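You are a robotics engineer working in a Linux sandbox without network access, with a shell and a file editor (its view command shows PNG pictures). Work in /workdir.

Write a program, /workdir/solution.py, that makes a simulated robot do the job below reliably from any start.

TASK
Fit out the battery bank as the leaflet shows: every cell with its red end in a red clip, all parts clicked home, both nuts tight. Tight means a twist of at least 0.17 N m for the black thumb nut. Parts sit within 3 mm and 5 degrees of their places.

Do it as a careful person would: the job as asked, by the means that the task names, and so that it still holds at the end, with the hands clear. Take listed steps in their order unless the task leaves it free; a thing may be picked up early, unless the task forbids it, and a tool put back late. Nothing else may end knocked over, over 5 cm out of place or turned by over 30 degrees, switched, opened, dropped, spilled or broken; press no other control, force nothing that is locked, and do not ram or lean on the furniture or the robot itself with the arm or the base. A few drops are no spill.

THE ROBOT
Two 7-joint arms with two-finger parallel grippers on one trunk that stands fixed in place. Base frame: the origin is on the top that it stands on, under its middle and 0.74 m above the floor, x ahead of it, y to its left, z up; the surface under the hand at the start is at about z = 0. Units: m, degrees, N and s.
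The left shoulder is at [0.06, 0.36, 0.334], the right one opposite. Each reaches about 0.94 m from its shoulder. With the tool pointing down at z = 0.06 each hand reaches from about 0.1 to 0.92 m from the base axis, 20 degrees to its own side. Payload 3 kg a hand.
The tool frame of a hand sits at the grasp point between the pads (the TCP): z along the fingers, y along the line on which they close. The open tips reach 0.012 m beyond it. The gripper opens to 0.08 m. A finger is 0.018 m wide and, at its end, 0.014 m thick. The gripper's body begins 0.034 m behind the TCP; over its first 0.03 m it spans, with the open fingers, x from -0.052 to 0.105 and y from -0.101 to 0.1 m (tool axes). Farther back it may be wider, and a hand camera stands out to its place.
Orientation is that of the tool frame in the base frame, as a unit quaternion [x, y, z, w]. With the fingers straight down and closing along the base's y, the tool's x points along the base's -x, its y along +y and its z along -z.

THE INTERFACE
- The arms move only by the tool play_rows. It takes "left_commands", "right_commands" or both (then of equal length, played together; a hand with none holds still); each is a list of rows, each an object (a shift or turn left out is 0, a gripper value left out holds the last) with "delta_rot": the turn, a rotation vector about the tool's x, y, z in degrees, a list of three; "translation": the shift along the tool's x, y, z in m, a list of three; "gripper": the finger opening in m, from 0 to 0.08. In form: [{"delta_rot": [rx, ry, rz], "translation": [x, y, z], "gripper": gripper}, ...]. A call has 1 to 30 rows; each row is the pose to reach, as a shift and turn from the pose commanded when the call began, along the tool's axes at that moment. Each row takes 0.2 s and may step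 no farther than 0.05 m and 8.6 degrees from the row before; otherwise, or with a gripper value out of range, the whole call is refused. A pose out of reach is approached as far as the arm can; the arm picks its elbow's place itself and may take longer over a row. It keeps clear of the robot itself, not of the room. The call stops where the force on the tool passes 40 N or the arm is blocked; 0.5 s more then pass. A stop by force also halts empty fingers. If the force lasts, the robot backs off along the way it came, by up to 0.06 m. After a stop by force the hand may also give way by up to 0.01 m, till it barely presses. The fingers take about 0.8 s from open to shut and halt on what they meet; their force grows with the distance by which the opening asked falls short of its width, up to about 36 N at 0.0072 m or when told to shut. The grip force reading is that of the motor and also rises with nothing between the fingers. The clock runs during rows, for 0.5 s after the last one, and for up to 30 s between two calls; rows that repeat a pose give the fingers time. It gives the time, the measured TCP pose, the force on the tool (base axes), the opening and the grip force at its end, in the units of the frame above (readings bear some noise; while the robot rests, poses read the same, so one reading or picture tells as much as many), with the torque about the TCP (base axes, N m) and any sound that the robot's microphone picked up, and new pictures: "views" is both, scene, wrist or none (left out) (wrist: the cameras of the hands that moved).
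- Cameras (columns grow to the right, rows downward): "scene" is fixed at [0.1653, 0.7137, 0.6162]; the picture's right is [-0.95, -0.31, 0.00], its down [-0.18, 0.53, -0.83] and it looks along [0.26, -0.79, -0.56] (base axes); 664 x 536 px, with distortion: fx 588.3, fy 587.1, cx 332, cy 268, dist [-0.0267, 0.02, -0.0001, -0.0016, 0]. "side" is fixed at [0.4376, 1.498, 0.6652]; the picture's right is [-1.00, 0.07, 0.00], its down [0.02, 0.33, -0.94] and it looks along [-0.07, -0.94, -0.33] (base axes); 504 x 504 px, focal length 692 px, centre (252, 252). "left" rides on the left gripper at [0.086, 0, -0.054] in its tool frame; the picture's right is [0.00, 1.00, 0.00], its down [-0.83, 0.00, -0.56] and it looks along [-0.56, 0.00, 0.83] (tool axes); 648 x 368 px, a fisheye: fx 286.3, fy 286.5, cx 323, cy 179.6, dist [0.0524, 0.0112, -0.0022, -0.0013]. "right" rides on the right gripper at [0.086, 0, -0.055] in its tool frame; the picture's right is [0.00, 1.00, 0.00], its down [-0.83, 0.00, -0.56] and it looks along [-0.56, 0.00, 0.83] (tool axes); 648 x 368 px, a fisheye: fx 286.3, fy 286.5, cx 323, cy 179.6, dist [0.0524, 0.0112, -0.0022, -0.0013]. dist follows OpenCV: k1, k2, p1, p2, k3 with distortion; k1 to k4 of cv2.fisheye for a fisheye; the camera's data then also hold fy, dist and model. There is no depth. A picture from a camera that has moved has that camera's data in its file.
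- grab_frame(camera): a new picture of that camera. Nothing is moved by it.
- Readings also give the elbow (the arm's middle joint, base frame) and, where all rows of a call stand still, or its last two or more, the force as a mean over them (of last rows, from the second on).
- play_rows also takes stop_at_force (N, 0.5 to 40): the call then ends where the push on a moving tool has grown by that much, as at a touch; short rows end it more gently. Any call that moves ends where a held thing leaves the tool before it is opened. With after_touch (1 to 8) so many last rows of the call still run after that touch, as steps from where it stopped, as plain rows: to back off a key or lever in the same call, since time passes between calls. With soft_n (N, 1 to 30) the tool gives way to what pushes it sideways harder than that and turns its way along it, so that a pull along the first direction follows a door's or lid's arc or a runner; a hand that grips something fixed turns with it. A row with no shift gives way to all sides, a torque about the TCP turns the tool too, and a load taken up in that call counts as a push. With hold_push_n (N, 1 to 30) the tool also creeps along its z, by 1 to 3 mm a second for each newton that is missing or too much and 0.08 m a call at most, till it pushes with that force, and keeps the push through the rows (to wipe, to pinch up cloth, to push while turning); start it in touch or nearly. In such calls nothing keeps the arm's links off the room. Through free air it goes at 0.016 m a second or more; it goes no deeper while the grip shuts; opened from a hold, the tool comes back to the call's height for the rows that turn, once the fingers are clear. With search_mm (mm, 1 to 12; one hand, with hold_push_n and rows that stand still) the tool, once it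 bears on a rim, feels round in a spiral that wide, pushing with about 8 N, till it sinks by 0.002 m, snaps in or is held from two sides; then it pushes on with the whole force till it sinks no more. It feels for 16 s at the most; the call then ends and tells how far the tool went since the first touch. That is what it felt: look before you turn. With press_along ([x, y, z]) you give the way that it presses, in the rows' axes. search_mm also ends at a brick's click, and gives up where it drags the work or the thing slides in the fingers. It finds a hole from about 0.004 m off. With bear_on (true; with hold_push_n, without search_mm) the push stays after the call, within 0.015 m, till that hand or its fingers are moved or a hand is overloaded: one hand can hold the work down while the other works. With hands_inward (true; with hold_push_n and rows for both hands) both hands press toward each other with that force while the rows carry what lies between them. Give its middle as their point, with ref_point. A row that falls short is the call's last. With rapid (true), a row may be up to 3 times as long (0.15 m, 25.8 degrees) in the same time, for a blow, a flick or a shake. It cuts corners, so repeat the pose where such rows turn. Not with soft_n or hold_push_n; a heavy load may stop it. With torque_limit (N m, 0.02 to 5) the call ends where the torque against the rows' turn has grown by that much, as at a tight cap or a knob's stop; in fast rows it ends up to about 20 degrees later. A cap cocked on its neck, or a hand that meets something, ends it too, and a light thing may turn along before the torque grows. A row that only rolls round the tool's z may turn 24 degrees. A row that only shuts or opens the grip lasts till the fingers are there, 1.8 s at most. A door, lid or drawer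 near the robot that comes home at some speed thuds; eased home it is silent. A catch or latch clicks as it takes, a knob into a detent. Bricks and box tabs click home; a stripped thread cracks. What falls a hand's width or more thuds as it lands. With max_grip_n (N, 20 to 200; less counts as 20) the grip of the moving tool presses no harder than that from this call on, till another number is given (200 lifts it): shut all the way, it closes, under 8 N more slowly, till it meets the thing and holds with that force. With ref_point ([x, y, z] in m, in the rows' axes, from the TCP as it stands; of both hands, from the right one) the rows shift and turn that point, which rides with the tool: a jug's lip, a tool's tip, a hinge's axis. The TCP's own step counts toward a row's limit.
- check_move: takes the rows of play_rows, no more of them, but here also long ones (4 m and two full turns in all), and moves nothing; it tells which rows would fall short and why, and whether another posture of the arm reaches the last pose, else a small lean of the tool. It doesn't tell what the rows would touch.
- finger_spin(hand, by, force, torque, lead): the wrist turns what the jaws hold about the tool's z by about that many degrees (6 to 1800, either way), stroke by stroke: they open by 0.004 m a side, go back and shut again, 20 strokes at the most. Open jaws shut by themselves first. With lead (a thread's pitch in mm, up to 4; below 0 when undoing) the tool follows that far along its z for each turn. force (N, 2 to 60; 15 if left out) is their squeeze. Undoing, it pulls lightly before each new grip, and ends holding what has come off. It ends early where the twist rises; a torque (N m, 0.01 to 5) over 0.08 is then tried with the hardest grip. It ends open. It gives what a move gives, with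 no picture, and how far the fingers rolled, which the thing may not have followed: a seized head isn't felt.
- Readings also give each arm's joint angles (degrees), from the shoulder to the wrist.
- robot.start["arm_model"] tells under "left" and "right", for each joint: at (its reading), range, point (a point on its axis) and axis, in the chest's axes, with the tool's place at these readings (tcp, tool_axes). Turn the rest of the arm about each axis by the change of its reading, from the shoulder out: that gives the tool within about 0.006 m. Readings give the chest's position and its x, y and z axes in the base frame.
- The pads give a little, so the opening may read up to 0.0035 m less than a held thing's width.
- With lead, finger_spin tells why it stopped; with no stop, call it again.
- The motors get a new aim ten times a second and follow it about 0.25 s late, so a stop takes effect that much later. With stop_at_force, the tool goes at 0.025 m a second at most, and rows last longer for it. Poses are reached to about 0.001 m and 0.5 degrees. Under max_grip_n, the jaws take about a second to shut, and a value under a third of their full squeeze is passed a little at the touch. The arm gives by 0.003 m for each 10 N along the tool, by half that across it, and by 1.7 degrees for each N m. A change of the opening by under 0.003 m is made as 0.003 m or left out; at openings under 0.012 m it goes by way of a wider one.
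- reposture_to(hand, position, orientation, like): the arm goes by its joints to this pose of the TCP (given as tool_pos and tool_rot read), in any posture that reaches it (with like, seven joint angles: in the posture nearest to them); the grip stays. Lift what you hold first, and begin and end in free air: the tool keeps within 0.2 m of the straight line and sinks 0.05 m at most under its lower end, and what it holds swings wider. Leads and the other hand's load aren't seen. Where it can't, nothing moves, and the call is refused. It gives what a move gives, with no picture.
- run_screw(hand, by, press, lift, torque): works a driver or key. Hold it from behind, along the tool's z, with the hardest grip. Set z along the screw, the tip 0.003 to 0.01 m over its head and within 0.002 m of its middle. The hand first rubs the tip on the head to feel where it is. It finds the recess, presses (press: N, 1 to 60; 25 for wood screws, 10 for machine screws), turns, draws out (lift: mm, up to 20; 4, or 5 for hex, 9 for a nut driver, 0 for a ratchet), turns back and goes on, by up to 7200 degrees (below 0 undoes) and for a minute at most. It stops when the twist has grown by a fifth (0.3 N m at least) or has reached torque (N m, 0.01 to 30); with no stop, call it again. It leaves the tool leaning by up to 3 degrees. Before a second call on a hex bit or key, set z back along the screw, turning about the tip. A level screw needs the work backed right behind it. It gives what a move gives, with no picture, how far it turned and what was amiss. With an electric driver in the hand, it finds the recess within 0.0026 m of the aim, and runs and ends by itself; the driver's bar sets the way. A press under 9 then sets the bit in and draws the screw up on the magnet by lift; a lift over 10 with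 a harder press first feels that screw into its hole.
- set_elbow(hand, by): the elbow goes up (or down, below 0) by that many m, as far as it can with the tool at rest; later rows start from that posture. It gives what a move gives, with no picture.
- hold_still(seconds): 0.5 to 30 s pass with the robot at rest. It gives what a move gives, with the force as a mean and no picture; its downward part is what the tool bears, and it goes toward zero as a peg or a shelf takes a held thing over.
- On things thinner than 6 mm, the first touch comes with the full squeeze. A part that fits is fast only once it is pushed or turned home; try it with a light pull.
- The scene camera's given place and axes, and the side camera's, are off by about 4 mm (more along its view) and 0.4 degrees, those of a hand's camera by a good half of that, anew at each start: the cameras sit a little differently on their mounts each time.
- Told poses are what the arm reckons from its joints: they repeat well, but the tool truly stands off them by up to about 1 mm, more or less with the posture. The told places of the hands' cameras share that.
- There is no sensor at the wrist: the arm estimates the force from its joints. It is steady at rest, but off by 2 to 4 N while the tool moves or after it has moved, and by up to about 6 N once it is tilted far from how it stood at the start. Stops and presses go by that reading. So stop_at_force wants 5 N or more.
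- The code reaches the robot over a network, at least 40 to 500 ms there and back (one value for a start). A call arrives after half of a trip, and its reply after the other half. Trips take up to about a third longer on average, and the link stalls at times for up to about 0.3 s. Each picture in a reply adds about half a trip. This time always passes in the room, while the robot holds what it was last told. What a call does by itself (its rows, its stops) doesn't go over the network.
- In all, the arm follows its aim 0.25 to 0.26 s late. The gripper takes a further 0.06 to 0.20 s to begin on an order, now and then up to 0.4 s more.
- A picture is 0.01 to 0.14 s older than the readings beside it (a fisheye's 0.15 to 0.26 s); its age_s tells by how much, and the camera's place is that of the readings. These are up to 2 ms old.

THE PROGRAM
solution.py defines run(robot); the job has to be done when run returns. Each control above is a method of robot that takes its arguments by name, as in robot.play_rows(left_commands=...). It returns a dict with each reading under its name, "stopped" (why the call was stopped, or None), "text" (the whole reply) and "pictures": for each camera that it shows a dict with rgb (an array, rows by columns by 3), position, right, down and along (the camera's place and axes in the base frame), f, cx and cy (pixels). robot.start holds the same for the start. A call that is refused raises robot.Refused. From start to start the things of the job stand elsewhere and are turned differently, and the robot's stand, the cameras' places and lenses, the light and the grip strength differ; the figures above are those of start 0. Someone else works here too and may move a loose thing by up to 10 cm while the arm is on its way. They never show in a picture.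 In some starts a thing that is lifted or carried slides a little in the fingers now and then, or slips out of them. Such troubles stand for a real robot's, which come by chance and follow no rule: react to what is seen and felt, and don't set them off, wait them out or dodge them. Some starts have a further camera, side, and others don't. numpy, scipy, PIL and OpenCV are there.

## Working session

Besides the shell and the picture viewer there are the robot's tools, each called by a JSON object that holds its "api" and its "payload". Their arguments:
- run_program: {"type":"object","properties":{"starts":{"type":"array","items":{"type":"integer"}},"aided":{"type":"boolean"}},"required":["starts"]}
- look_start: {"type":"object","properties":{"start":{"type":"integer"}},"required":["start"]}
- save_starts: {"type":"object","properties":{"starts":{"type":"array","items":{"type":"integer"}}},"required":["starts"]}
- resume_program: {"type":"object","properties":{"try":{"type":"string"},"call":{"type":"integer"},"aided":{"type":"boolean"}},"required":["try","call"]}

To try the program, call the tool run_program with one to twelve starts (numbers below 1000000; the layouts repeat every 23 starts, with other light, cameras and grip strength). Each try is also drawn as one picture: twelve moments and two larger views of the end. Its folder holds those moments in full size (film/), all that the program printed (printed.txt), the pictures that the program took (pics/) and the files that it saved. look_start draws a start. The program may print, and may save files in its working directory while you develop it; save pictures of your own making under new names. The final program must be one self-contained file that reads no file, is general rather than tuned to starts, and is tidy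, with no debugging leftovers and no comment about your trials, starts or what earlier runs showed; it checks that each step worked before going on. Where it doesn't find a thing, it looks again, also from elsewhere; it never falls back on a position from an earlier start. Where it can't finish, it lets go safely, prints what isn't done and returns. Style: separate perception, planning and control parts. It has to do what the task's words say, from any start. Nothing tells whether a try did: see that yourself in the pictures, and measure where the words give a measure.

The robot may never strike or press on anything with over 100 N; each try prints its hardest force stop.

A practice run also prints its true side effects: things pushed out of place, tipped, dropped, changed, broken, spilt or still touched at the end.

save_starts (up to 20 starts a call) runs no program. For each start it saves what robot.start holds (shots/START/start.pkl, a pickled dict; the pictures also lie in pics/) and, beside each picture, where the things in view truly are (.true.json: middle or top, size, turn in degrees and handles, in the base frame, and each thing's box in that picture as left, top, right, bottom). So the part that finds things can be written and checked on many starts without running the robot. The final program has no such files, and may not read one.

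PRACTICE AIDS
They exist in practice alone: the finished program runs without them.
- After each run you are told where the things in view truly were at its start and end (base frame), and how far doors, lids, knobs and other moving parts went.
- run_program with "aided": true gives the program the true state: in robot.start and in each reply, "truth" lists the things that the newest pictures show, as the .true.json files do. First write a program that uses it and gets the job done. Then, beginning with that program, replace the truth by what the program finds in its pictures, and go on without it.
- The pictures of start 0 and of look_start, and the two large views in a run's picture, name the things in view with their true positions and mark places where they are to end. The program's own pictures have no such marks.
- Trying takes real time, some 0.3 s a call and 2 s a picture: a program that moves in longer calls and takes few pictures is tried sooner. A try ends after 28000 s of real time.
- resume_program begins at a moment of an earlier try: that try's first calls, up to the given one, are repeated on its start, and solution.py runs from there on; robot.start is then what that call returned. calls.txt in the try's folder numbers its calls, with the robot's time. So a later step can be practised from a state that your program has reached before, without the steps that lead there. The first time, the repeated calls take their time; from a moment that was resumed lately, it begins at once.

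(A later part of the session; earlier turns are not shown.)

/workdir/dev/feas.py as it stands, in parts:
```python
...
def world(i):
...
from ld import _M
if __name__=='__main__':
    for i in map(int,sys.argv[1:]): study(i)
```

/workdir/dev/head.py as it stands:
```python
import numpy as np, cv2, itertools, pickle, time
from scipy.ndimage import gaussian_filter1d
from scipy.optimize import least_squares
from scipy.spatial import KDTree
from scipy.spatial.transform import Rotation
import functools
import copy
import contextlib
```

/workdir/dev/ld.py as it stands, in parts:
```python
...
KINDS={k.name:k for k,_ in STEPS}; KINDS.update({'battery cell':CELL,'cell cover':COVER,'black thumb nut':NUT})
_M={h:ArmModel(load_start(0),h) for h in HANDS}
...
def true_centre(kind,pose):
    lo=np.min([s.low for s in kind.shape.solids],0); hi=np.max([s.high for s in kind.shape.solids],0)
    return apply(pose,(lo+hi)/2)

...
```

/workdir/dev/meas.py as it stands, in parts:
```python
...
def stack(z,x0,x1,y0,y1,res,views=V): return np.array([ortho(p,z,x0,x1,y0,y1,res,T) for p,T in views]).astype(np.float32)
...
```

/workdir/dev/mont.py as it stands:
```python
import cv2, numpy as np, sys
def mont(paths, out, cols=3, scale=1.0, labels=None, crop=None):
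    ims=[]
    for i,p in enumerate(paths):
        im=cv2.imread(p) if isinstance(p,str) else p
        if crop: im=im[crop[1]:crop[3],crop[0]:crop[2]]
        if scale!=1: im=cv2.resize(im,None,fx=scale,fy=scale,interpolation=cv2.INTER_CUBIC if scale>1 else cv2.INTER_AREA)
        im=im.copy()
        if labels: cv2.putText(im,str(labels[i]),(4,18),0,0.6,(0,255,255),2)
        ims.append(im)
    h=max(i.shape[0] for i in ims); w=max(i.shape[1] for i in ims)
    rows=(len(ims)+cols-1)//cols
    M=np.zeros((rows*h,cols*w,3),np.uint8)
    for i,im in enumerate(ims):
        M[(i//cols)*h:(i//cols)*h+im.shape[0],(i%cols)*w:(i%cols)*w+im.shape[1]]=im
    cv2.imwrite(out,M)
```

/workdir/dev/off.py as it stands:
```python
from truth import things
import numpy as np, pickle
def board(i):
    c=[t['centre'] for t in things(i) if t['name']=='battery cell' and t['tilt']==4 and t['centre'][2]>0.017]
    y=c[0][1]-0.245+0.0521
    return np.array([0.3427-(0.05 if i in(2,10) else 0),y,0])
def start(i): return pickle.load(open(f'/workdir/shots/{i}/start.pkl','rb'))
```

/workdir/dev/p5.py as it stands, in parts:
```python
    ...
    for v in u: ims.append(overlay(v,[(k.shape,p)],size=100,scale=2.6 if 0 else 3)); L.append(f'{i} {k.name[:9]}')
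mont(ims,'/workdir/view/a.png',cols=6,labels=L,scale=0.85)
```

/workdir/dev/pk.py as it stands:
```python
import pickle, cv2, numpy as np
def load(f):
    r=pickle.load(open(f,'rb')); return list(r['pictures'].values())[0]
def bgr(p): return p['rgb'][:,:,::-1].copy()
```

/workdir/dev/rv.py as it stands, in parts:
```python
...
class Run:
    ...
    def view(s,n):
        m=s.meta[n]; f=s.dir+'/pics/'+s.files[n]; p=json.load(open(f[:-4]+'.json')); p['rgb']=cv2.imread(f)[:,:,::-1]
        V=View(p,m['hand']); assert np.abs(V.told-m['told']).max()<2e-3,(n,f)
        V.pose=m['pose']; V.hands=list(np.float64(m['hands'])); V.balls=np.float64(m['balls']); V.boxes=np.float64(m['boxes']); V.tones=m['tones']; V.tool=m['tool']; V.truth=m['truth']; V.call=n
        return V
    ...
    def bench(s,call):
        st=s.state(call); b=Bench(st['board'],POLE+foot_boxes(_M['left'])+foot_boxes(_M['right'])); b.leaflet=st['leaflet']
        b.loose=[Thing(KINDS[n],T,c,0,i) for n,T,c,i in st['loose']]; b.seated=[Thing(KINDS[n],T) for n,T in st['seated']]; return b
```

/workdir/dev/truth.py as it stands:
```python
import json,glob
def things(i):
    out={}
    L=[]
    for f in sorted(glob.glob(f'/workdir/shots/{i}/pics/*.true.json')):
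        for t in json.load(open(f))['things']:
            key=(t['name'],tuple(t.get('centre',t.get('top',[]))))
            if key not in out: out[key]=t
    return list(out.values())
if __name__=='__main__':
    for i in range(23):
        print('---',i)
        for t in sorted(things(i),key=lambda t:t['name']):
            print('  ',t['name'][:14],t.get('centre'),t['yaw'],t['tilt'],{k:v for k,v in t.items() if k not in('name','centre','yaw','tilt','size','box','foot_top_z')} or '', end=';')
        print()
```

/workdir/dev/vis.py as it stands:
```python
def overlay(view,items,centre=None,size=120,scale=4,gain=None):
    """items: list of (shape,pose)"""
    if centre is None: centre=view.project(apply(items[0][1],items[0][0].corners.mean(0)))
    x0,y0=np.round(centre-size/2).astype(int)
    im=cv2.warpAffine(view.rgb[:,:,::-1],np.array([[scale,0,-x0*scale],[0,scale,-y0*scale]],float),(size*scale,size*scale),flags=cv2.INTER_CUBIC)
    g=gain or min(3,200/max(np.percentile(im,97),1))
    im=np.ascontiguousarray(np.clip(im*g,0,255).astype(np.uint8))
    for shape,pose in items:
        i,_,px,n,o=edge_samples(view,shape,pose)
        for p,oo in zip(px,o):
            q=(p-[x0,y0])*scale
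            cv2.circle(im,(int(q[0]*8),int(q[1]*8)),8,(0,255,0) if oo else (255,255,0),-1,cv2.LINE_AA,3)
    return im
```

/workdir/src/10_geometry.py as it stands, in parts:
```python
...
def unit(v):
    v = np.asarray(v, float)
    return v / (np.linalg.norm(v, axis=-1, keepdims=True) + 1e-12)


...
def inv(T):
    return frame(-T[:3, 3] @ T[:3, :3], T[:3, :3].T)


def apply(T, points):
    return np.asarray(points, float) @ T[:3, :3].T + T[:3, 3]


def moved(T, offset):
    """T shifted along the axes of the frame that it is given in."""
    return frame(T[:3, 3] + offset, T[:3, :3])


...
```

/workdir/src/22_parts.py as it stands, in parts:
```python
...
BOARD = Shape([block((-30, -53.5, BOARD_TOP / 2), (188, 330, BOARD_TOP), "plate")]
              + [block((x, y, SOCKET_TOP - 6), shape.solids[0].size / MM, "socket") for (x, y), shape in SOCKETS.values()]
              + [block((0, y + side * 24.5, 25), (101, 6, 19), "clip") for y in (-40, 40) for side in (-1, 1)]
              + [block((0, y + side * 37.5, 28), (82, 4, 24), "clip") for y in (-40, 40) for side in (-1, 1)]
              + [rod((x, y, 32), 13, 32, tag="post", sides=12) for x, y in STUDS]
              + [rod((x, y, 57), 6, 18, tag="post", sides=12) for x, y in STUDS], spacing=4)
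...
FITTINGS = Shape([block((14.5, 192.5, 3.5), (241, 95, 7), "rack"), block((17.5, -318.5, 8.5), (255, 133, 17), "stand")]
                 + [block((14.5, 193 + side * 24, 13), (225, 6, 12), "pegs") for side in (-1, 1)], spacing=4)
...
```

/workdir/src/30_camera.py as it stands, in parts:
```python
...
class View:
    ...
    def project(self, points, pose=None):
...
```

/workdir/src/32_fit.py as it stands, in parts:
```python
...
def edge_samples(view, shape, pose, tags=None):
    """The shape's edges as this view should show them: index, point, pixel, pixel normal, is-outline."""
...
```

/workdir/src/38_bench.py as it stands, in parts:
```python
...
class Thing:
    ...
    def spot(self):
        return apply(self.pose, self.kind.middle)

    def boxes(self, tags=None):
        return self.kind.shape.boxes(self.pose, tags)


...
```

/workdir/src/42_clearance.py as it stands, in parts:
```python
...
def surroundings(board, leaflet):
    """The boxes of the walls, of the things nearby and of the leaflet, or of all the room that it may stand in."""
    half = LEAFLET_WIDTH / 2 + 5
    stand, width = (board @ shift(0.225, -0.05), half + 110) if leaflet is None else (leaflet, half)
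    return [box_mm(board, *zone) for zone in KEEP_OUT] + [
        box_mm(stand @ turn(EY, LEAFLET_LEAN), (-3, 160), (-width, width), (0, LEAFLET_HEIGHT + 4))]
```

View /workdir/shots/12/pics/000_scene.png

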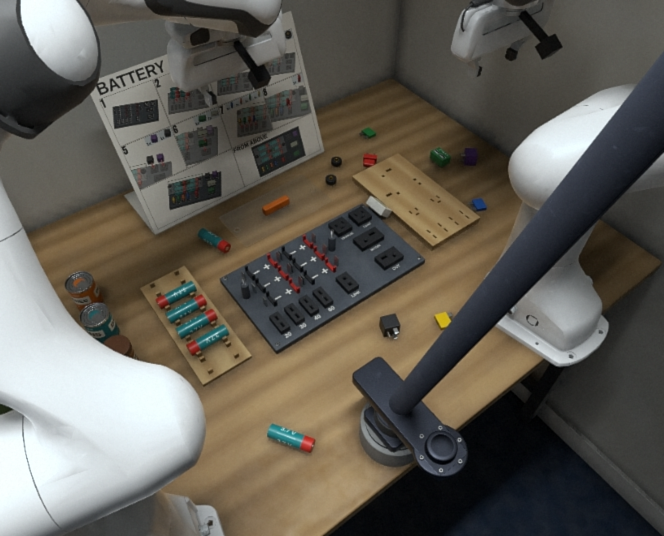

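View /workdir/shots/3/pics/000_scene.png

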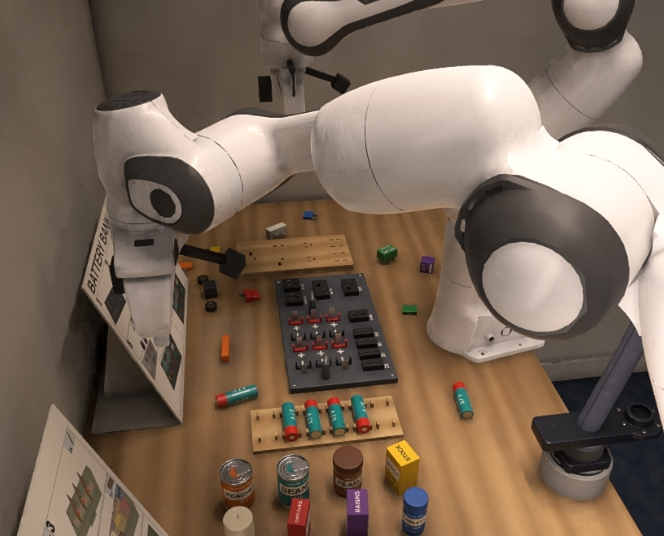

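```bash
cd /workdir; grep -h -A9 "^drag" runs/019_*/log.txt | grep -E "drag|play" | cut -c1-170 | head -42; cat > dev/nb.py <<'E'
from ld import *
for i in range(23):
    o=[]
    for t in things(i):
        if t['name'] in KINDS and 'centre' in t:
            d=np.array(t['centre'][:2])-[0.06,-0.36]
            if np.hypot(*d)<0.2: o.append('%s r%d a%d'%(t['name'][:8],np.hypot(*d)*1000,np.degrees(np.arctan2(d[1],d[0]))))
    print(i,'By %d'%(true_board(i)[1]*1000),o)
E
cd dev; python nb.py
```

```text
drag ('right', np.float64(0.0), array([  4.6, -11.1,   0. ])) 0.9s
  #79 171 play r {'grip': 0.0} p [ 49.6 161.2  95.2] f [0.1 0.3 0.8] w 0.0
  #83 181 play r {'stop_at_force': 6, 'n': 10, 'd': array([-0.7,  0. , 55.7])} p [ 32.6 193.9  40.6] f [1.6 0.5 0.1] w 0.0  {'stopped': 'the force on the tool changed by 
  #84 182 play r {'n': 4, 'd': array([  0.9,   0.6, -46. ])} p [ 32.5 192.1  86.3] f [ 1.  -0.9 -1.8] w 0.0
drag ('right', np.float64(0.0), array([ 0., 36.,  0.])) 1.8s
  #73 167 play r {'grip': 0.0} p [ 53.9 144.2 108.8] f [-0.4  0.9  1. ] w 0.0
  #76 174 play r {'stop_at_force': 6, 'n': 10, 'd': array([-4. ,  0.4, 56.3])} p [ -4.  200.   41.1] f [-1.2 -1.3  3.6] w 0.0  {'stopped': 'the force on the tool changed 
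  #77 176 play r {'n': 4, 'd': array([  4. ,  -0.4, -42.7])} p [ -3.4 196.3  83.7] f [0.6 0.8 0. ] w 0.0
drag None 0.0s
  #102 225 play r {'stop_at_force': 8, 'n': 6, 'd': array([-4.4, -6.3, 49.2])} p [ 36.5 191.7  23.2] f [-1.1  0.5  3.6] w 24.0
  #103 226 play r {'grip': 0.0} p [ 35.6 191.8  23.2] f [-3.5  0.3  6. ] w 19.9
drag ('right', np.float64(0.0), array([ 9.3, 34.8,  0. ])) 2.9s
  #1446 3068 play r {'grip': 0.0} p [ 117.2 -169.8  103.2] f [-2.1  3.9  2.7] w 0.0
  #1449 3074 play r {'stop_at_force': 6, 'n': 10, 'd': array([-0.8,  0.3, 56. ])} p [ 113.  -229.1   21.1] f [-1.   0.6  4.7] w 0.0  {'stopped': 'the force on the tool ch
  #1450 3075 play r {'n': 2, 'd': array([-0. , -0. ,  2.5])} p [ 112.7 -228.7   21. ] f [-1.1 -0.2  8.7] w 0.0
  #1451 3076 play r {'stop_at_force': 14, 'n': 8, 'd': array([-25.4, -25.5,  -0.1])} p [ 114.9 -225.8   21.1] f [0.7 1.1 5.6] w 0.0  {'stopped': 'the force on the tool pa
  #1452 3078 play r {'n': 5, 'd': array([  0.1,   0.1, -50. ])} p [ 113.7 -225.5   71. ] f [-2.   1.6  3.2] w 0.0
drag ('right', np.float64(0.0), array([ 0., 60.,  0.])) 7.3s
  #1461 3104 play r {'stop_at_force': 6, 'n': 10, 'd': array([-1. , -0.2, 55.7])} p [ 113.2 -227.5   20.9] f [-1.6  3.2  2.2] w 0.0  {'stopped': 'the force on the tool ch
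  #1462 3105 play r {'n': 2, 'd': array([0. , 0. , 2.5])} p [ 113.4 -227.5   20.9] f [-3.3  4.7 10.1] w 0.0
  #1463 3107 play r {'stop_at_force': 14, 'n': 12, 'd': array([ 15.2, -58. ,  -0. ])} p [ 113.1 -217.8   21.1] f [-2.4  0.8  4.5] w 0.0  {'stopped': 'the force on the too
  #1464 3108 play r {'n': 5, 'd': array([ -0.2,   0.1, -49.8])} p [ 112.4 -218.1   68.2] f [-1.2  1.5  0.7] w 0.0
drag ('right', np.float64(0.0), array([  3.1, -11.6,   0. ])) 1.1s
  #72 143 play r {'grip': 0.0} p [-25.4 131.   87.9] f [-0.6  1.8 -1.5] w 0.0
  #76 150 play r {'stop_at_force': 6, 'n': 10, 'd': array([ 1. , -0.1, 56. ])} p [ -1.9 192.9  41. ] f [0.6 1.3 1.9] w 0.0  {'stopped': 'the force on the tool changed by 
  #77 151 play r {'n': 2, 'd': array([-0. , -0. ,  2.5])} p [ -1.9 192.9  41. ] f [-0.3 -0.6  5.9] w 0.0
  #78 152 play r {'stop_at_force': 14, 'n': 3, 'd': array([  6. , -10.4,   0. ])} p [  1.3 181.7  41.1] f [0.2 2.5 6.5] w 0.0
  #79 154 play r {'n': 6, 'd': array([ -0.2,   0.2, -52.5])} p [  0.7 180.7  91. ] f [-0.3  3.3  1.2] w 0.0
drag ('left', np.float64(0.0), array([-42. ,  72.7,   0. ])) 22.6s
  #505 1270 play l {'grip': 0.0} p [-147.3 -240.1  128.1] f [-1.8 -2.   3.4] w 0.0
  #509 1277 play l {'stop_at_force': 6, 'n': 10, 'd': array([-0.1,  0. , 55.9])} p [-174.2 -261.7   21. ] f [-3.7 -0.7  3.3] w 0.0  {'stopped': 'the force on the tool cha
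  #510 1278 play l {'n': 2, 'd': array([-0. ,  0. ,  2.5])} p [-174.3 -262.    21. ] f [-2.6 -0.9  7. ] w 0.0
  #511 1282 play l {'stop_at_force': 14, 'n': 17, 'd': array([ 72.7, -42. ,   0.2])} p [-216.3 -190.2   21. ] f [-0.3 -2.9 10.4] w 0.0
  #512 1284 play l {'n': 6, 'd': array([ -1.2,  -0.3, -52.5])} p [-216.9 -189.8   70.9] f [-0.3 -0.4  3.3] w 0.0
drag ('left', np.float64(15.0), array([ 45., -26.,   0.])) 3.9s
  #559 1379 play l {'grip': 0.0} p [ -19.9 -396.6  103.9] f [-1.1 -0.9  1.6] w 0.0
  #563 1387 play l {'stop_at_force': 6, 'n': 10, 'd': array([-14.2,   1.7,  54.3])} p [ -23.6 -414.1   23. ] f [-0.8 -0.2  2.7] w 0.0  {'stopped': 'the force on the tool 
  #564 1388 play l {'n': 2, 'd': array([-0.7, -0. ,  2.4])} p [ -23.5 -414.    22.9] f [-1.6 -1.2  5.5] w 0.0
  #565 1390 play l {'stop_at_force': 14, 'n': 11, 'd': array([ 12.8, -50.3,   3.2])} p [  21.5 -439.7   22.8] f [-1.7 -0.6  8.2] w 0.0
  #566 1393 play l {'n': 6, 'd': array([ 13.2,   0.3, -50.8])} p [  20.1 -439.9   72.6] f [-0.2 -1.7  2.8] w 0.0
drag ('left', np.float64(0.0), array([-27. ,  -7.2,   0. ])) 1.8s
  #645 1545 play l {'grip': 0.0} p [ 126.8 -147.8  133.1] f [-2.3 -2.4  3.2] w 0.0
0 By 52 ['charging r144 a45']
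1 By -47 ['isolator r150 a-18']
2 By -297 []
3 By -347 ['green fu r118 a-42']
4 By -247 ['yellow f r132 a2', 'black re r144 a-39']
5 By 52 []
6 By 52 []
7 By -247 ['purple r r131 a-25']
8 By -347 ['green fu r194 a-87', 'black re r169 a-37', 'battery  r162 a68']
9 By -447 ['orange f r135 a-41', 'battery  r191 a38']
10 By -397 ['purple r r139 a-74', 'battery  r161 a60']
11 By 52 ['orange f r158 a69']
12 By -47 ['yellow f r158 a75', 'orange f r117 a-70']
13 By -47 ['orange f r160 a-29', 'charging r188 a47']
14 By -447 []
15 By 52 ['orange f r145 a76', 'black re r155 a-21']
16 By -47 ['green fu r198 a70', 'orange f r124 a-35', 'black re r142 a23', 'purple r r160 a48']
17 By -447 ['purple r r149 a-49', 'battery  r159 a41']
18 By 52 ['yellow f r133 a21', 'black re r182 a45']
19 By -47 ['purple r r140 a-49', 'isolator r173 a27']
20 By 52 ['green fu r179 a54']
21 By -347 ['yellow f r128 a-43']
22 By -47 ['green fu r120 a92', 'black re r150 a-40']
```

```bash
cd /workdir; grep -h -B1 "stop_at_force': 14" runs/019_*/log.txt | grep "stop_at" | sed 's/.*#\([0-9]*\).*d.: array(\(.*\))} p/#\1 \2/' | cut -c1-200; grep -c . runs/019_start0/calls.txt; grep -E "^ *(1451|1463)\b" runs/019_start0/calls.txt | cut -c1-400; ls runs/019_start0
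```

```text
#1451 [-25.4, -25.5,  -0.1] [ 114.9 -225.8   21.1] f [0.7 1.1 5.6] w 0.0  {'stopped': 'the force on the tool passed its limit at 40 N (the readings are from ', }
#1463 [ 15.2, -58. ,  -0. ] [ 113.1 -217.8   21.1] f [-2.4  0.8  4.5] w 0.0  {'stopped': 'the force on the tool changed by as much as was asked; the commanded p', }
#78 [  6. , -10.4,   0. ] [  1.3 181.7  41.1] f [0.2 2.5 6.5] w 0.0
#511 [ 72.7, -42. ,   0.2] [-216.3 -190.2   21. ] f [-0.3 -2.9 10.4] w 0.0
#565 [ 12.8, -50.3,   3.2] [  21.5 -439.7   22.8] f [-1.7 -0.6  8.2] w 0.0
#554 [-25.7, -10.7,   2.5] [ 183.4 -328.4   21.5] f [-0.3 -0.2  3. ] w 0.0  {'stopped': 'the force on the tool changed by as much as was asked; the commanded p', }
#613 [-31.1,   0.2, -31.2] [-206.8 -146.    23.8] f [-2.7  3.5  5.8] w 0.0
692
calls.txt
film
film.png
log.txt
pics
printed.txt
rec.pkl
solution.py
```

```bash
cd /workdir/dev; export OMP_NUM_THREADS=1 OPENBLAS_NUM_THREADS=1; cat > pv.py <<'E'
from feas import *
from feas import _M
def draw(bench,spot,half=130,px=400,extra=(),label=''):
    img=np.full((px,px,3),235,np.uint8); s=px/(2*half)
    def P(p): d=(p[...,:2]-spot[:2])*1000*s; return np.stack([px/2-d[...,1],px/2-d[...,0]],-1).round().astype(np.int32)
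    def bx(b,c,fill=True):
        sg=np.array(list(itertools.product((-1,1),repeat=3))); pts=b[3]+(sg*b[4])@b[:3]; h=cv2.convexHull(P(pts))
        if fill: cv2.fillConvexPoly(img,h,c)
        cv2.polylines(img,[h],True,(0,0,0) if fill else c)
    for b in surroundings(bench.board,bench.leaflet): bx(b,(200,200,200))
    for b in FITTINGS.boxes(bench.board): bx(b,(120,180,220))
    for b in BOARD.boxes(bench.board): bx(b,(130,120,120))
    for b in bench.feet: bx(b,(180,180,180))
    for m in _M.values(): cv2.circle(img,tuple(P(m.shoulder).tolist()),int(72*s),(90,90,90),2)
    C=dict(teal=(160,160,0),orange=(0,140,255),black=(40,40,40),purple=(160,40,120),white=(255,255,255),green=(40,170,40),yellow=(0,220,240),blue=(230,80,20),red=(20,20,220))
    for t in bench.loose:
        for b,so in zip(t.boxes(),[q for q in t.kind.shape.solids if q.tag!='print']): bx(b,C[t.kind.colour],so.tag!='clear')
    for b in extra: bx(b,(255,0,255),False)
    cv2.putText(img,label,(4,16),0,0.55,(0,0,200),2); return img
if __name__=='__main__':
    ims=[]
    for a in sys.argv[1:]:
        i,n=a.split(':'); b=world(int(i)); L=[l for l in b.loose if l.kind.name.startswith(n)]
        if n in('cell','nut'): L=sorted(L,key=lambda l:-apply(inv(b.board),l.spot)[0])
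        ims.append(draw(b,L[0].spot,label=a+' %s'%(apply(inv(b.board),L[0].spot)*1000).round().astype(int)))
    while len(ims)%4: ims.append(0*ims[0])
    cv2.imwrite('/workdir/view/a.png',np.vstack([np.hstack(ims[k:k+4]) for k in range(0,len(ims),4)]))
E
python pv.py 1:green 7:blue 17:yellow 2:yellow 11:yellow 2:cell 10:cell 8:nut
```

```text
(no output)
```

View /workdir/view/a.png

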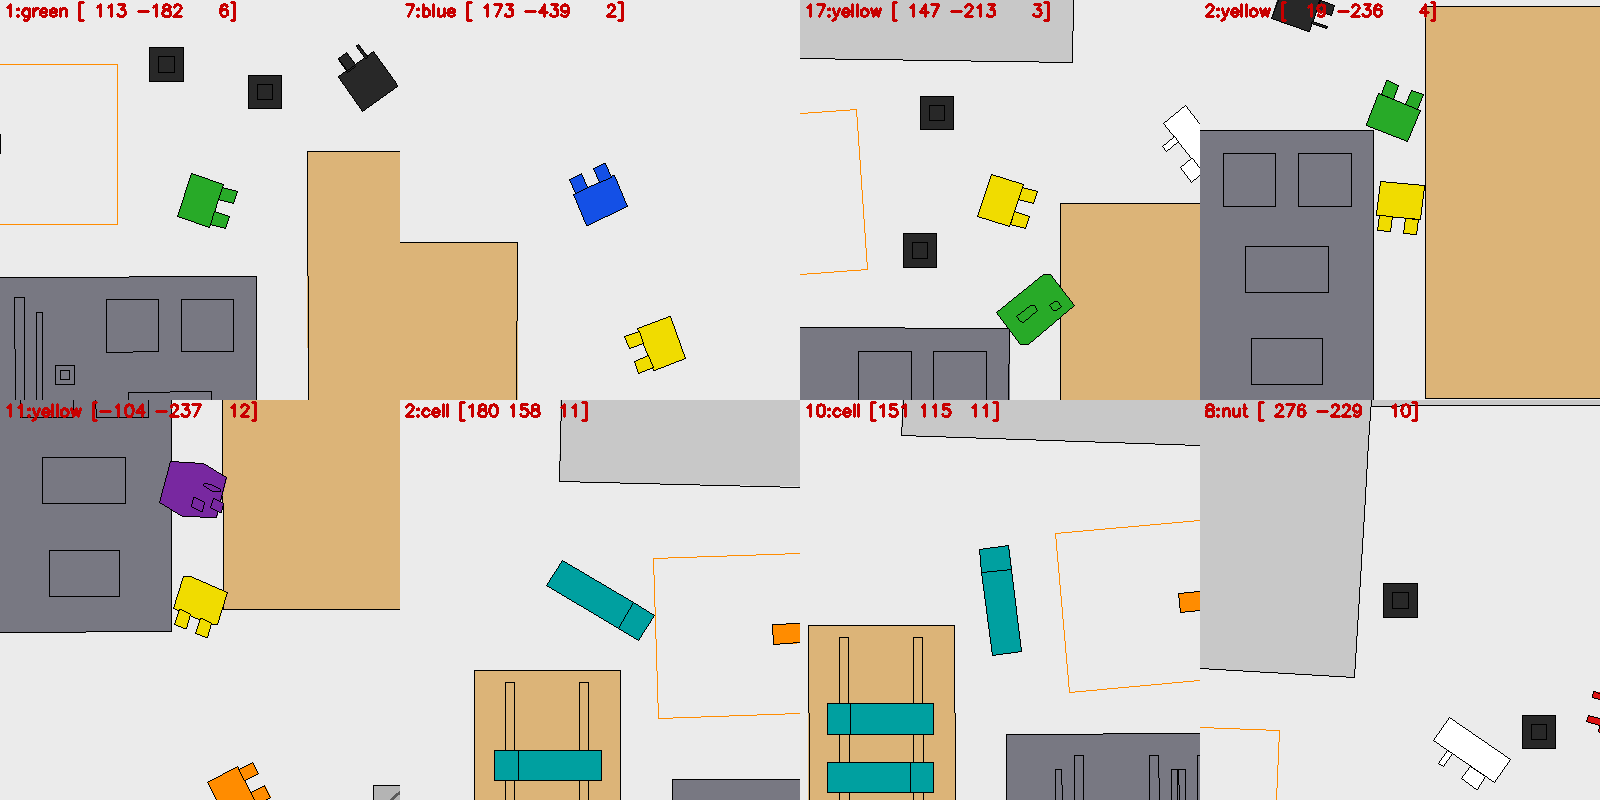

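```bash
cd /workdir; cat runs/019_*/log.txt | grep -o "'stopped': '[^']*'" | sed 's/[0-9.]\+/N/g' | sort | uniq -c | sort -rn | head -14; grep -n "thud" runs/019_*/log.txt | cut -c1-260 | head -8; grep -c TROUBLE runs/019_*/log.txt; grep -h TROUBLE runs/019_*/log.txt | sort | uniq -c | sort -rn | head -20; python - <<'E'
import sys; sys.path.insert(0,'dev')
from truth import things
print([(t['centre'],t['tilt']) for t in things(8) if 'nut' in t['name']])
E
```

```text
    110 'stopped': 'the force on the tool changed by as much as was asked; the commanded p'
     12 'stopped': 'it sank and bears again, or is held from two sides; the commanded pose'
      6 'stopped': 'the twist at the wrist rose to the torque asked for'
      2 'stopped': 'the force on the tool passed its limit at N N (the readings are from '
      2 'stopped': 'the force on the tool changed by as much as was asked (hand on the oth'
runs/019_start0/log.txt:800:  #722 1735 play r {'grip': 60.0} p [ 38.5 -69.6 191.1] f [-0.3  1.6  0.1] w 60.2  {'heard': 'thud'}
runs/019_start14/log.txt:1275:  #1480 3142 play l {'grip': 20.0} p [ 26.6 806.1 490.6] f [0.4 0.5 1.3] w 19.9  {'heard': 'thud, thud'}
runs/019_start14/log.txt:1419:  #1599 3390 play l {'grip': 60.0} p [ 38.8 462.8 293.6] f [ 0.7 -0.3  0.5] w 60.0  {'heard': 'thud'}
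runs/019_start5/log.txt:198:  #182 361 play r {'grip': 60.0} p [108.5 -59.1 194.2] f [ 2.6 -0.2  1.1] w 59.9  {'heard': 'thud'}
runs/019_start5/log.txt:259:  #234 464 repo r  p [ 56.3 187.7 277.8] f [ 1.3  0.6 -0.6] w 13.2 [  -9   54   78  110  -70   36 -181] {'heard': 'thud'}
runs/019_start5/log.txt:428:  #380 722 play r {'grip': 60.0} p [ 34.9 -58.3 195.4] f [ 2.1 -0.8  1.2] w 60.2  {'heard': 'thud'}
runs/019_start5/log.txt:951:  #843 1745 play r {'grip': 60.0} p [ 44.  -63.  187.1] f [ 1.5 -1.5  2.5] w 60.2  {'heard': 'thud'}
runs/019_start0/log.txt:10
runs/019_start14/log.txt:21
runs/019_start20/log.txt:3
runs/019_start5/log.txt:30
     16 TROUBLE the left hand got no hold of the isolator link
      8 TROUBLE there is no room to put the isolator link down
      8 TROUBLE the nut is no longer where it was
      8 TROUBLE the cell is no longer where it was
      7 TROUBLE no green fuse is to be found
      3 TROUBLE the right arm has no way to where it is needed
      2 TROUBLE the right hand did not come to rest on the cell
      2 TROUBLE the left hand got no hold of the black relay
      2 TROUBLE the left arm has no way to where it is needed
      2 TROUBLE the cover did not find its way in
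      1 TROUBLE the left hand got no hold of the yellow fuse
      1 TROUBLE the left hand did not come to rest on the isolator link
      1 TROUBLE the left hand did not come to rest on the cell
      1 TROUBLE the green fuse has slipped out of the left hand
      1 TROUBLE the cover could not be brought to its place as it was held
      1 TROUBLE no hand gets at the cell
[]
```

```bash
cd /workdir; for s in 0 5 14 20; do grep -h "^held" runs/019_start$s/log.txt | python -c "
import sys,re
o=[]
for l in sys.stdin:
    m=re.match(r'held (.*) view (\d+) \[(.*?)\] q (\S+)',l); v=[float(x) for x in m[3].split()]
    if max(abs(v[0]),abs(v[2]))>2.5 or abs(v[4])>5 or float(m[4])<0.45: o.append('%s#%s(%.0f,%.0f,%.0f° q%.1f)'%(m[1][:8],m[2],v[0],v[2],v[4],float(m[4])))
print($s,len(o),' '.join(o[:22]))"; done; grep -h "^confirm" runs/019_start{0,20}/log.txt | sed 's/view [0-9]* //; s/err.*//' | cut -c9-90 | tail -22
```

```text
0 18 cell#54(-1,-3,1° q0.5) cell#113(0,-1,-0° q0.4) cell#145(-2,-4,-1° q0.3) cell#147(-1,-1,-1° q0.3) cover#211(-2,8,-5° q0.3) black re#303(1,-3,2° q0.5) black re#306(0,1,-0° q0.4) purple r#341(4,-1,-0° q0.7) volt met#373(-3,1,-0° q0.8) yellow f#455(-3,2,-1° q0.8) yellow f#474(-1,3,-0° q0.8) green fu#515(-2,2,1° q0.4) orange f#573(1,3,1° q0.5) blue fus#594(-0,1,-1° q0.2) isolator#688(-0,0,-1° q0.4) isolator#699(-1,0,-2° q0.4) isolator#713(-1,2,-6° q0.3) isolator#715(-1,-0,2° q0.4)
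5 24 cell#47(3,0,-1° q0.7) cell#109(-2,-6,-1° q0.4) cell#142(3,0,1° q0.7) cell#196(-1,-4,-1° q0.6) cover#238(1,5,5° q0.5) cover#240(-3,0,2° q0.6) nut#345(-3,2,1° q0.5) nut#347(-1,1,-0° q0.4) nut#352(-0,-0,-0° q0.4) nut#357(0,0,0° q0.4) nut#362(-0,0,-0° q0.4) nut#367(0,-0,-0° q0.4) nut#372(0,0,-0° q0.4) nut#377(-0,0,0° q0.4) purple r#481(-4,-0,-0° q0.6) charging#534(3,-1,2° q0.8) yellow f#593(-0,1,1° q0.4) green fu#638(-4,-2,-1° q0.4) blue fus#711(-1,3,-1° q0.6) blue fus#728(3,-0,-3° q0.8) blue fus#739(-4,-1,0° q0.7) isolator#777(-0,-0,6° q0.5)
14 13 cell#107(-1,-7,-4° q0.5) cell#169(2,-7,3° q0.7) cover#328(-0,5,-2° q0.9) nut#354(-2,2,6° q0.6) nut#377(-2,-0,-3° q0.4) nut#388(-0,-0,2° q0.4) nut#421(-2,0,3° q0.4) black re#455(-3,0,0° q0.7) black re#467(-4,1,4° q0.7) purple r#498(-3,1,1° q0.7) purple r#512(-1,1,5° q0.7) purple r#514(-3,2,-2° q0.6) purple r#516(4,-2,1° q0.8)
20 9 cell#90(2,-4,3° q0.8) cell#93(3,-1,-4° q0.8) cell#167(-1,-5,2° q0.7) cell#223(-1,3,-2° q0.7) cover#242(2,8,-7° q0.5) nut#297(-2,-1,2° q0.2) green fu#533(0,-2,1° q0.4) orange f#597(-3,1,1° q0.7) blue fus#623(-0,-1,0° q0.4)
yellow fuse [-1.5 -1.   0.9 -0.2 -0.1 -0.1] q 0.75 True 
green fuse [ 1.5  0.   0.7  0.5  0.7 -0. ] q 0.67 True 
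orange fuse [-0.5  0.3  0.8  0.2 -1.1 -0.4] q 0.88 True 
blue fuse [ 0.3  1.7 -0.7  0.6  1.6 -0.3] q 0.67 True 
cell [ 0.2  2.4  2.4  0.5 -0.3  0.2] q 0.92 True 
cell [ 0.3  1.6  0.7 -0.1  0.8 -0.2] q 0.90 True 
cell [ 0.4 -1.7  1.2 -1.2  0.  -0.3] q 0.67 True 
cell [0.2 2.2 2.  0.5 0.4 0. ] q 0.92 True 
cell [ 0.1  0.8 -0.3 -0.4  0.6 -0.2] q 0.89 True 
cell [ 0.5  1.5  0.8  0.9 -0.2  0.4] q 0.84 True 
cover [ 1.4 -0.4  0.1 -0.4 -2.6  0.1] q 0.93 True 
nut [-0.8 -0.  -0.7  0.3 -1.3  0.4] q 0.79 True  
nut [-1.1 -0.5 -1.4 -1.   0.3  0.8] q 0.71 True  
black relay [ 0.2  1.9  0.8  2.  -1.5  0.5] q 0.63 True 
purple relay [ 0.4 -1.1 -0.4 -1.2 -0.7  0.7] q 0.75 True 
volt meter [-0.1 -0.1 -0.3 -0.1  0.3 -0.1] q 0.93 True 
charging module [-2.   0.2  0.3  0.1  5.5  0.3] q 0.89 True 
yellow fuse [ 0.1  0.2 -0.5  0.4 -0.4  0.3] q 0.89 True 
green fuse [ 0.6  0.1 -0.3 -0.1  0.5  0.3] q 0.74 True 
orange fuse [ 0.   0.7 -0.5  1.   0.9 -0.2] q 0.89 True 
blue fuse [0.5 0.5 0.7 0.9 0.5 0.2] q 0.88 True 
isolator link [-1.7 -0.4  2.  -0.3  0.9 -0.1] q 0.78 True 
```

```bash
cd /workdir/dev; export OMP_NUM_THREADS=1 OPENBLAS_NUM_THREADS=1; cat > z1.py <<'E'
from rv import *
import collections
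NM={'cell':'battery cell','cover':'cell cover','nut':'black thumb nut'}
def terr(kind,pose,truth):
    c=true_centre(kind,pose); m=[t for t in truth if t['name']==NM.get(kind.name,kind.name)]
    if not m: return None
    return min((c-t['centre'] for t in m),key=np.linalg.norm)*1000
if __name__=='__main__':
  for s in sys.argv[2:]:
    R=Run(f'{sys.argv[1]}_start{s}'); D=collections.defaultdict(list)
    for r in R.rec:
        if r[0]=='held':
            _,n,call,tool,grasp,pose=r; k=KINDS[n]; m=R.meta[call]; e=terr(k,pose,m['truth']); p=terr(k,tool@inv(grasp),m['truth'])
            if e is None: continue
            ray=unit(apply(pose,k.middle)-m['pose'][:3,3]); side=np.cross(tool[:3,1],ray)
            D[n.split()[-1]].append('%.1f/%.1f(%.1f/%.1f)'%(e@ray,e@side,p@ray,p@side))
    print('start',s)
    for n,v in D.items(): print('  ',n,' '.join(v[:9]))
E
python z1.py 019 0 20 14; grep -c search_mm ../runs/019_*/log.txt
```

```text
start 0
   cell 0.1/-0.2(1.5/2.9) 0.1/-0.7(0.0/0.4) 0.6/0.4(-1.0/0.8) -0.7/-0.5(0.5/-0.2) -0.7/-0.9(0.5/-0.1) 0.3/0.8(0.8/5.0) 0.4/-0.8(0.0/0.4) 0.8/0.8(1.1/0.4) -1.6/-0.5(1.0/-0.6)
   cover -2.0/-1.0(-8.4/-5.5) -0.9/-1.6(-2.0/-2.0) -1.2/-1.5(-1.1/-1.2)
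   relay 2.2/-0.8(1.0/-0.6) 1.3/-0.6(3.9/0.9) 0.3/-0.2(-0.2/-1.0) 0.3/-0.5(0.5/-0.7) 0.5/0.9(4.1/0.0) -0.1/-0.1(-0.2/0.5)
   meter 0.5/-0.0(-2.3/1.2) -0.2/-0.2(-0.5/-0.6)
   module 0.5/-0.8(1.2/-1.2) 1.2/0.4(-0.2/-0.1) 1.3/0.5(1.4/0.4) 0.4/-1.0(1.2/-3.3)
   fuse -0.1/0.8(-2.2/1.1) 2.8/0.6(-0.6/0.9) 3.1/-0.2(2.4/-0.5) -0.1/-0.2(-3.1/-1.9) 1.4/-0.3(-0.2/-0.1) -0.2/-0.5(-1.6/0.1) 0.9/-0.4(-1.5/-1.4) 1.2/-0.3(0.8/0.8) 0.2/-0.6(-0.9/0.1)
   link -0.9/0.9(0.6/-1.0) -1.1/0.5(-1.2/0.6) -1.1/0.8(-0.7/0.3) -1.8/0.2(-1.6/0.5) -0.7/0.4(-2.0/-0.0) -0.5/0.3(-0.0/0.5) 0.3/0.5(-0.4/0.7) 1.6/1.1(0.2/1.4) -0.9/-0.0(2.1/-0.4)
start 20
   cell 0.5/0.1(-0.4/1.1) -0.1/-0.2(-2.0/1.4) 0.5/-0.1(5.6/2.0) 0.1/-0.0(2.9/-1.5) -0.1/0.3(-2.1/1.0) 1.1/-0.8(-0.1/-0.1) -0.3/0.3(-2.0/1.9) -1.9/-0.0(-0.7/0.1) 2.9/-0.6(5.0/3.7)
   cover -0.3/-1.6(-5.5/-8.3) 1.2/-1.9(0.4/-2.0) 1.0/-1.8(0.4/-1.9)
   relay 1.9/-0.3(1.4/0.1) 0.3/-0.4(1.4/-0.7) -0.1/-0.0(0.9/-0.7) 1.1/-0.3(2.4/0.4)
   meter 0.4/0.5(0.5/0.7) 0.2/0.6(1.5/-2.4)
   module 0.6/-0.4(-1.8/0.5)
   fuse 0.9/-0.5(0.8/-0.7) 0.5/-0.5(-0.9/-0.6) 0.3/-0.6(1.8/0.4) 1.2/-1.0(-0.0/-0.1) 1.3/-0.3(-1.0/0.6) 1.0/-0.2(0.2/-0.1) 0.7/-0.5(-1.8/0.2) 0.9/-0.4(1.7/0.7) -0.6/-0.8(-2.9/-1.1)
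   link 0.7/-1.1(-1.1/-0.9) -0.6/-0.4(-0.1/-1.7)
start 14
   cell -0.8/-0.9(-0.6/-0.6) -1.3/-0.3(-0.2/-0.3) -1.4/-0.1(-0.4/1.7) -0.8/-1.3(1.7/5.3) -0.9/-0.2(-0.2/-2.6) 0.0/-1.0(-1.1/0.1) 0.8/-0.8(1.3/-0.4) -1.8/-0.4(0.1/0.2) -0.4/-0.9(0.5/-2.1)
   cover -0.3/-1.8(-4.2/-5.3) -0.1/-1.3(-1.7/-1.1) 0.4/-1.2(1.1/-1.6)
   relay 3.2/-1.1(1.2/0.3) 1.1/-0.9(-1.4/0.3) 1.3/-1.2(2.7/0.2) 3.3/-0.8(0.2/-0.1) 0.7/0.0(0.7/-1.1) 4.5/-0.6(0.4/0.3) -0.1/1.4(4.4/-0.5) -0.3/-0.5(-0.3/1.0) 0.2/-0.9(1.5/0.1)
   meter 0.7/-1.1(-1.7/-0.2) 0.7/-0.8(0.2/-0.9)
   module 1.3/-0.6(1.4/-0.0)
   fuse 2.8/-0.5(1.5/-0.7) 0.2/-0.4(-1.1/-0.5) 4.3/-1.2(1.5/-0.8) 2.9/-0.7(0.4/-0.5) 0.1/-1.7(-2.9/-1.6) 1.5/-1.1(0.2/-2.0) 0.6/-0.5(-0.3/-1.4) 0.7/0.3(-0.1/-1.8) 0.0/-1.0(-0.8/-0.5)
   link 3.9/0.0(1.1/0.2)
../runs/019_start0/log.txt:3
../runs/019_start14/log.txt:3
../runs/019_start20/log.txt:1
../runs/019_start5/log.txt:5
```

```bash
cd /workdir/dev; export OMP_NUM_THREADS=1 OPENBLAS_NUM_THREADS=1; cat > z2.py <<'E'
from z1 import *
ims=[]
for s in (14,0):
    R=Run(f'019_start{s}')
    for r in R.rec:
        if r[0]=='held':
            _,n,call,tool,grasp,pose=r; k=KINDS[n]; m=R.meta[call]; e=terr(k,pose,m['truth'])
            if e is None or not k.pinned: continue
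            ray=unit(apply(pose,k.middle)-m['pose'][:3,3])
            if e@ray>2.7 and len(ims)<8:
                V=R.view(call); c=V.project(apply(pose,k.middle)); S=3; h=66
                crop=cv2.getRectSubPix(V.rgb,(2*h,2*h),tuple(np.float32(c)))[:,:,::-1]; im=cv2.resize(np.clip(255*(crop/255)**0.75,0,255).astype(np.uint8),None,fx=S,fy=S,interpolation=cv2.INTER_CUBIC)
                for T,col in ((pose,(0,255,0)),(moved(pose,-(e@ray)*ray/1000),(0,0,255))):
                    px=edge_samples(V,k.shape,T)[2]
                    for p in (px-c+h)*S: cv2.circle(im,tuple(np.int32(p+0.5).tolist()),1,col,-1)
                cv2.putText(im,'%d#%d %.1f'%(s,call,e@ray),(4,16),0,0.6,(255,255,0),2); ims.append(im)
while len(ims)%4: ims.append(0*ims[0])
cv2.imwrite('/workdir/view/a.png',np.vstack([np.hstack(ims[k:k+4]) for k in range(0,len(ims),4)]))
E
python z2.py
```

```text
(no output)
```

View /workdir/view/a.png

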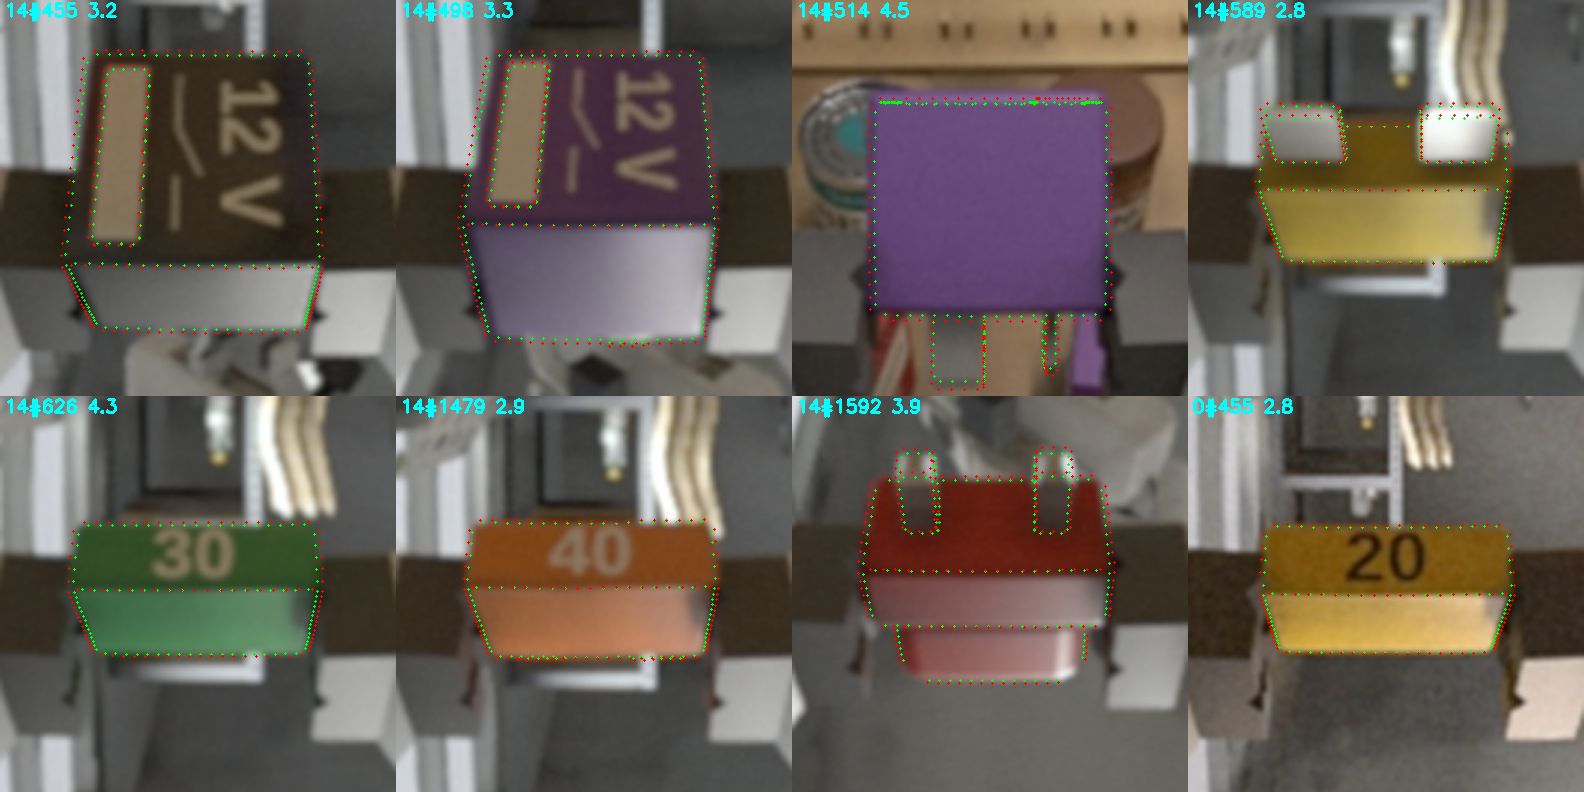

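```bash
cd /workdir; grep -n "tone\|refine(\|MOTLEY\|GREY\|backdrop\|surroundings\|LEAFLET" src/34_board.py; python - <<'E'
import sys; sys.path.insert(0,'dev')
from truth import things
import collections
D=collections.defaultdict(list); S={}
for i in range(23):
    for t in things(i):
        if 'centre' in t and any(w in t['name'] for w in('link','cover','nut','meter','module','relay','fuse')):
            k=t['name'].split()[-1]; D[k].append((t['tilt'],round(t['centre'][2]*1000))); S[k]=t.get('size')
for k,v in D.items(): print(k,S[k],collections.Counter(v).most_common(9))
E
cat dev/p1.py | head -40; cat dev/pall.sh
```

```text
41:    return refine(views, BOARD, best[1], (5, 4, 3, 2), upright, ["plate"])[0]
131:    half, lean = LEAFLET_WIDTH / 2 * MM, turn(EY, LEAFLET_LEAN)
cover [0.212, 0.104, 0.022] [((0, 11), 23)]
fuse [0.009, 0.029, 0.032] [((90, 5), 88), ((0, 23), 1), ((80, 12), 1), ((64, 10), 1)]
relay [0.028, 0.028, 0.036] [((90, 14), 45), ((43, 18), 1)]
meter [0.048, 0.026, 0.028] [((0, 14), 12), ((90, 13), 10), ((43, 13), 1)]
module [0.04, 0.026, 0.03] [((0, 15), 15), ((90, 13), 2), ((180, 15), 1), ((40, 14), 1), ((3, 20), 1), ((13, 18), 1), ((8, 17), 1), ((12, 18), 1)]
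link [0.016, 0.03, 0.04] [((96, 8), 21), ((90, 16), 1), ((107, 12), 1)]
nut [0.024, 0.024, 0.015] [((0, 8), 1)]
from ld import *
exec(open('vis.py').read())
rng=np.random.default_rng(0); ims=[];L=[]
for i in map(int,sys.argv[1].split(',')):
    d,vs,B=cal_views(i); out={}; line=''
    for t in d['truth']:
        k=KINDS[t['name']]
        if k in(CELL,COVER,NUT) or k.name in out: continue
        c=np.array(t['centre']); use=[dress(v,B) for v in vs if v.tag==t['name']]
        if not use: continue
        t0=time.time(); r=fit_part(k,use,c+[0.003,-0.003,0],rng); p=r[0][1]; out[k.name]=p
        rival=[s for s,q in r if turned_apart(k,p,q)>15]
        e=(true_centre(k,p)-c)*1000; tilt=np.degrees(np.arccos(np.clip(p[2,2],-1,1)))
        bad=np.linalg.norm(e)>3.5 or abs(tilt-t["tilt"])>4.5
        if bad or len(sys.argv)>2: 
            line+=f"\n  {k.name} n{len(use)} e{e.round(1)} tilt {tilt:.0f}/{t['tilt']} s {r[0][0]:.0f} rival {max(rival+[0]):.0f} {time.time()-t0:.1f}s"
            for v in use: ims.append(overlay(v,[(k.shape,p)],size=100,scale=2)); L.append(f'{i} {k.name[:9]}')
        for v in use: v.cache={}
    print(i,line,flush=True); pickle.dump(out,open(f'cal/p{i}.pkl','wb'))
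if ims: mont(ims[:54],f'/workdir/view/p{sys.argv[1][:1]}.png',cols=9,labels=L)
(python p1.py 0,1,2,3,4,5,6,7,8,9,10,11 > /tmp/a.txt; cp ../view/a.png ../view/b.png) & sleep 8; python p1.py 12,13,14,15,16,17,18,19,20,21,22 > /tmp/b.txt; wait; cat /tmp/a.txt /tmp/b.txt | tr -d '\n' | sed 's/s\([0-9]\)/s\n\1/g'
```

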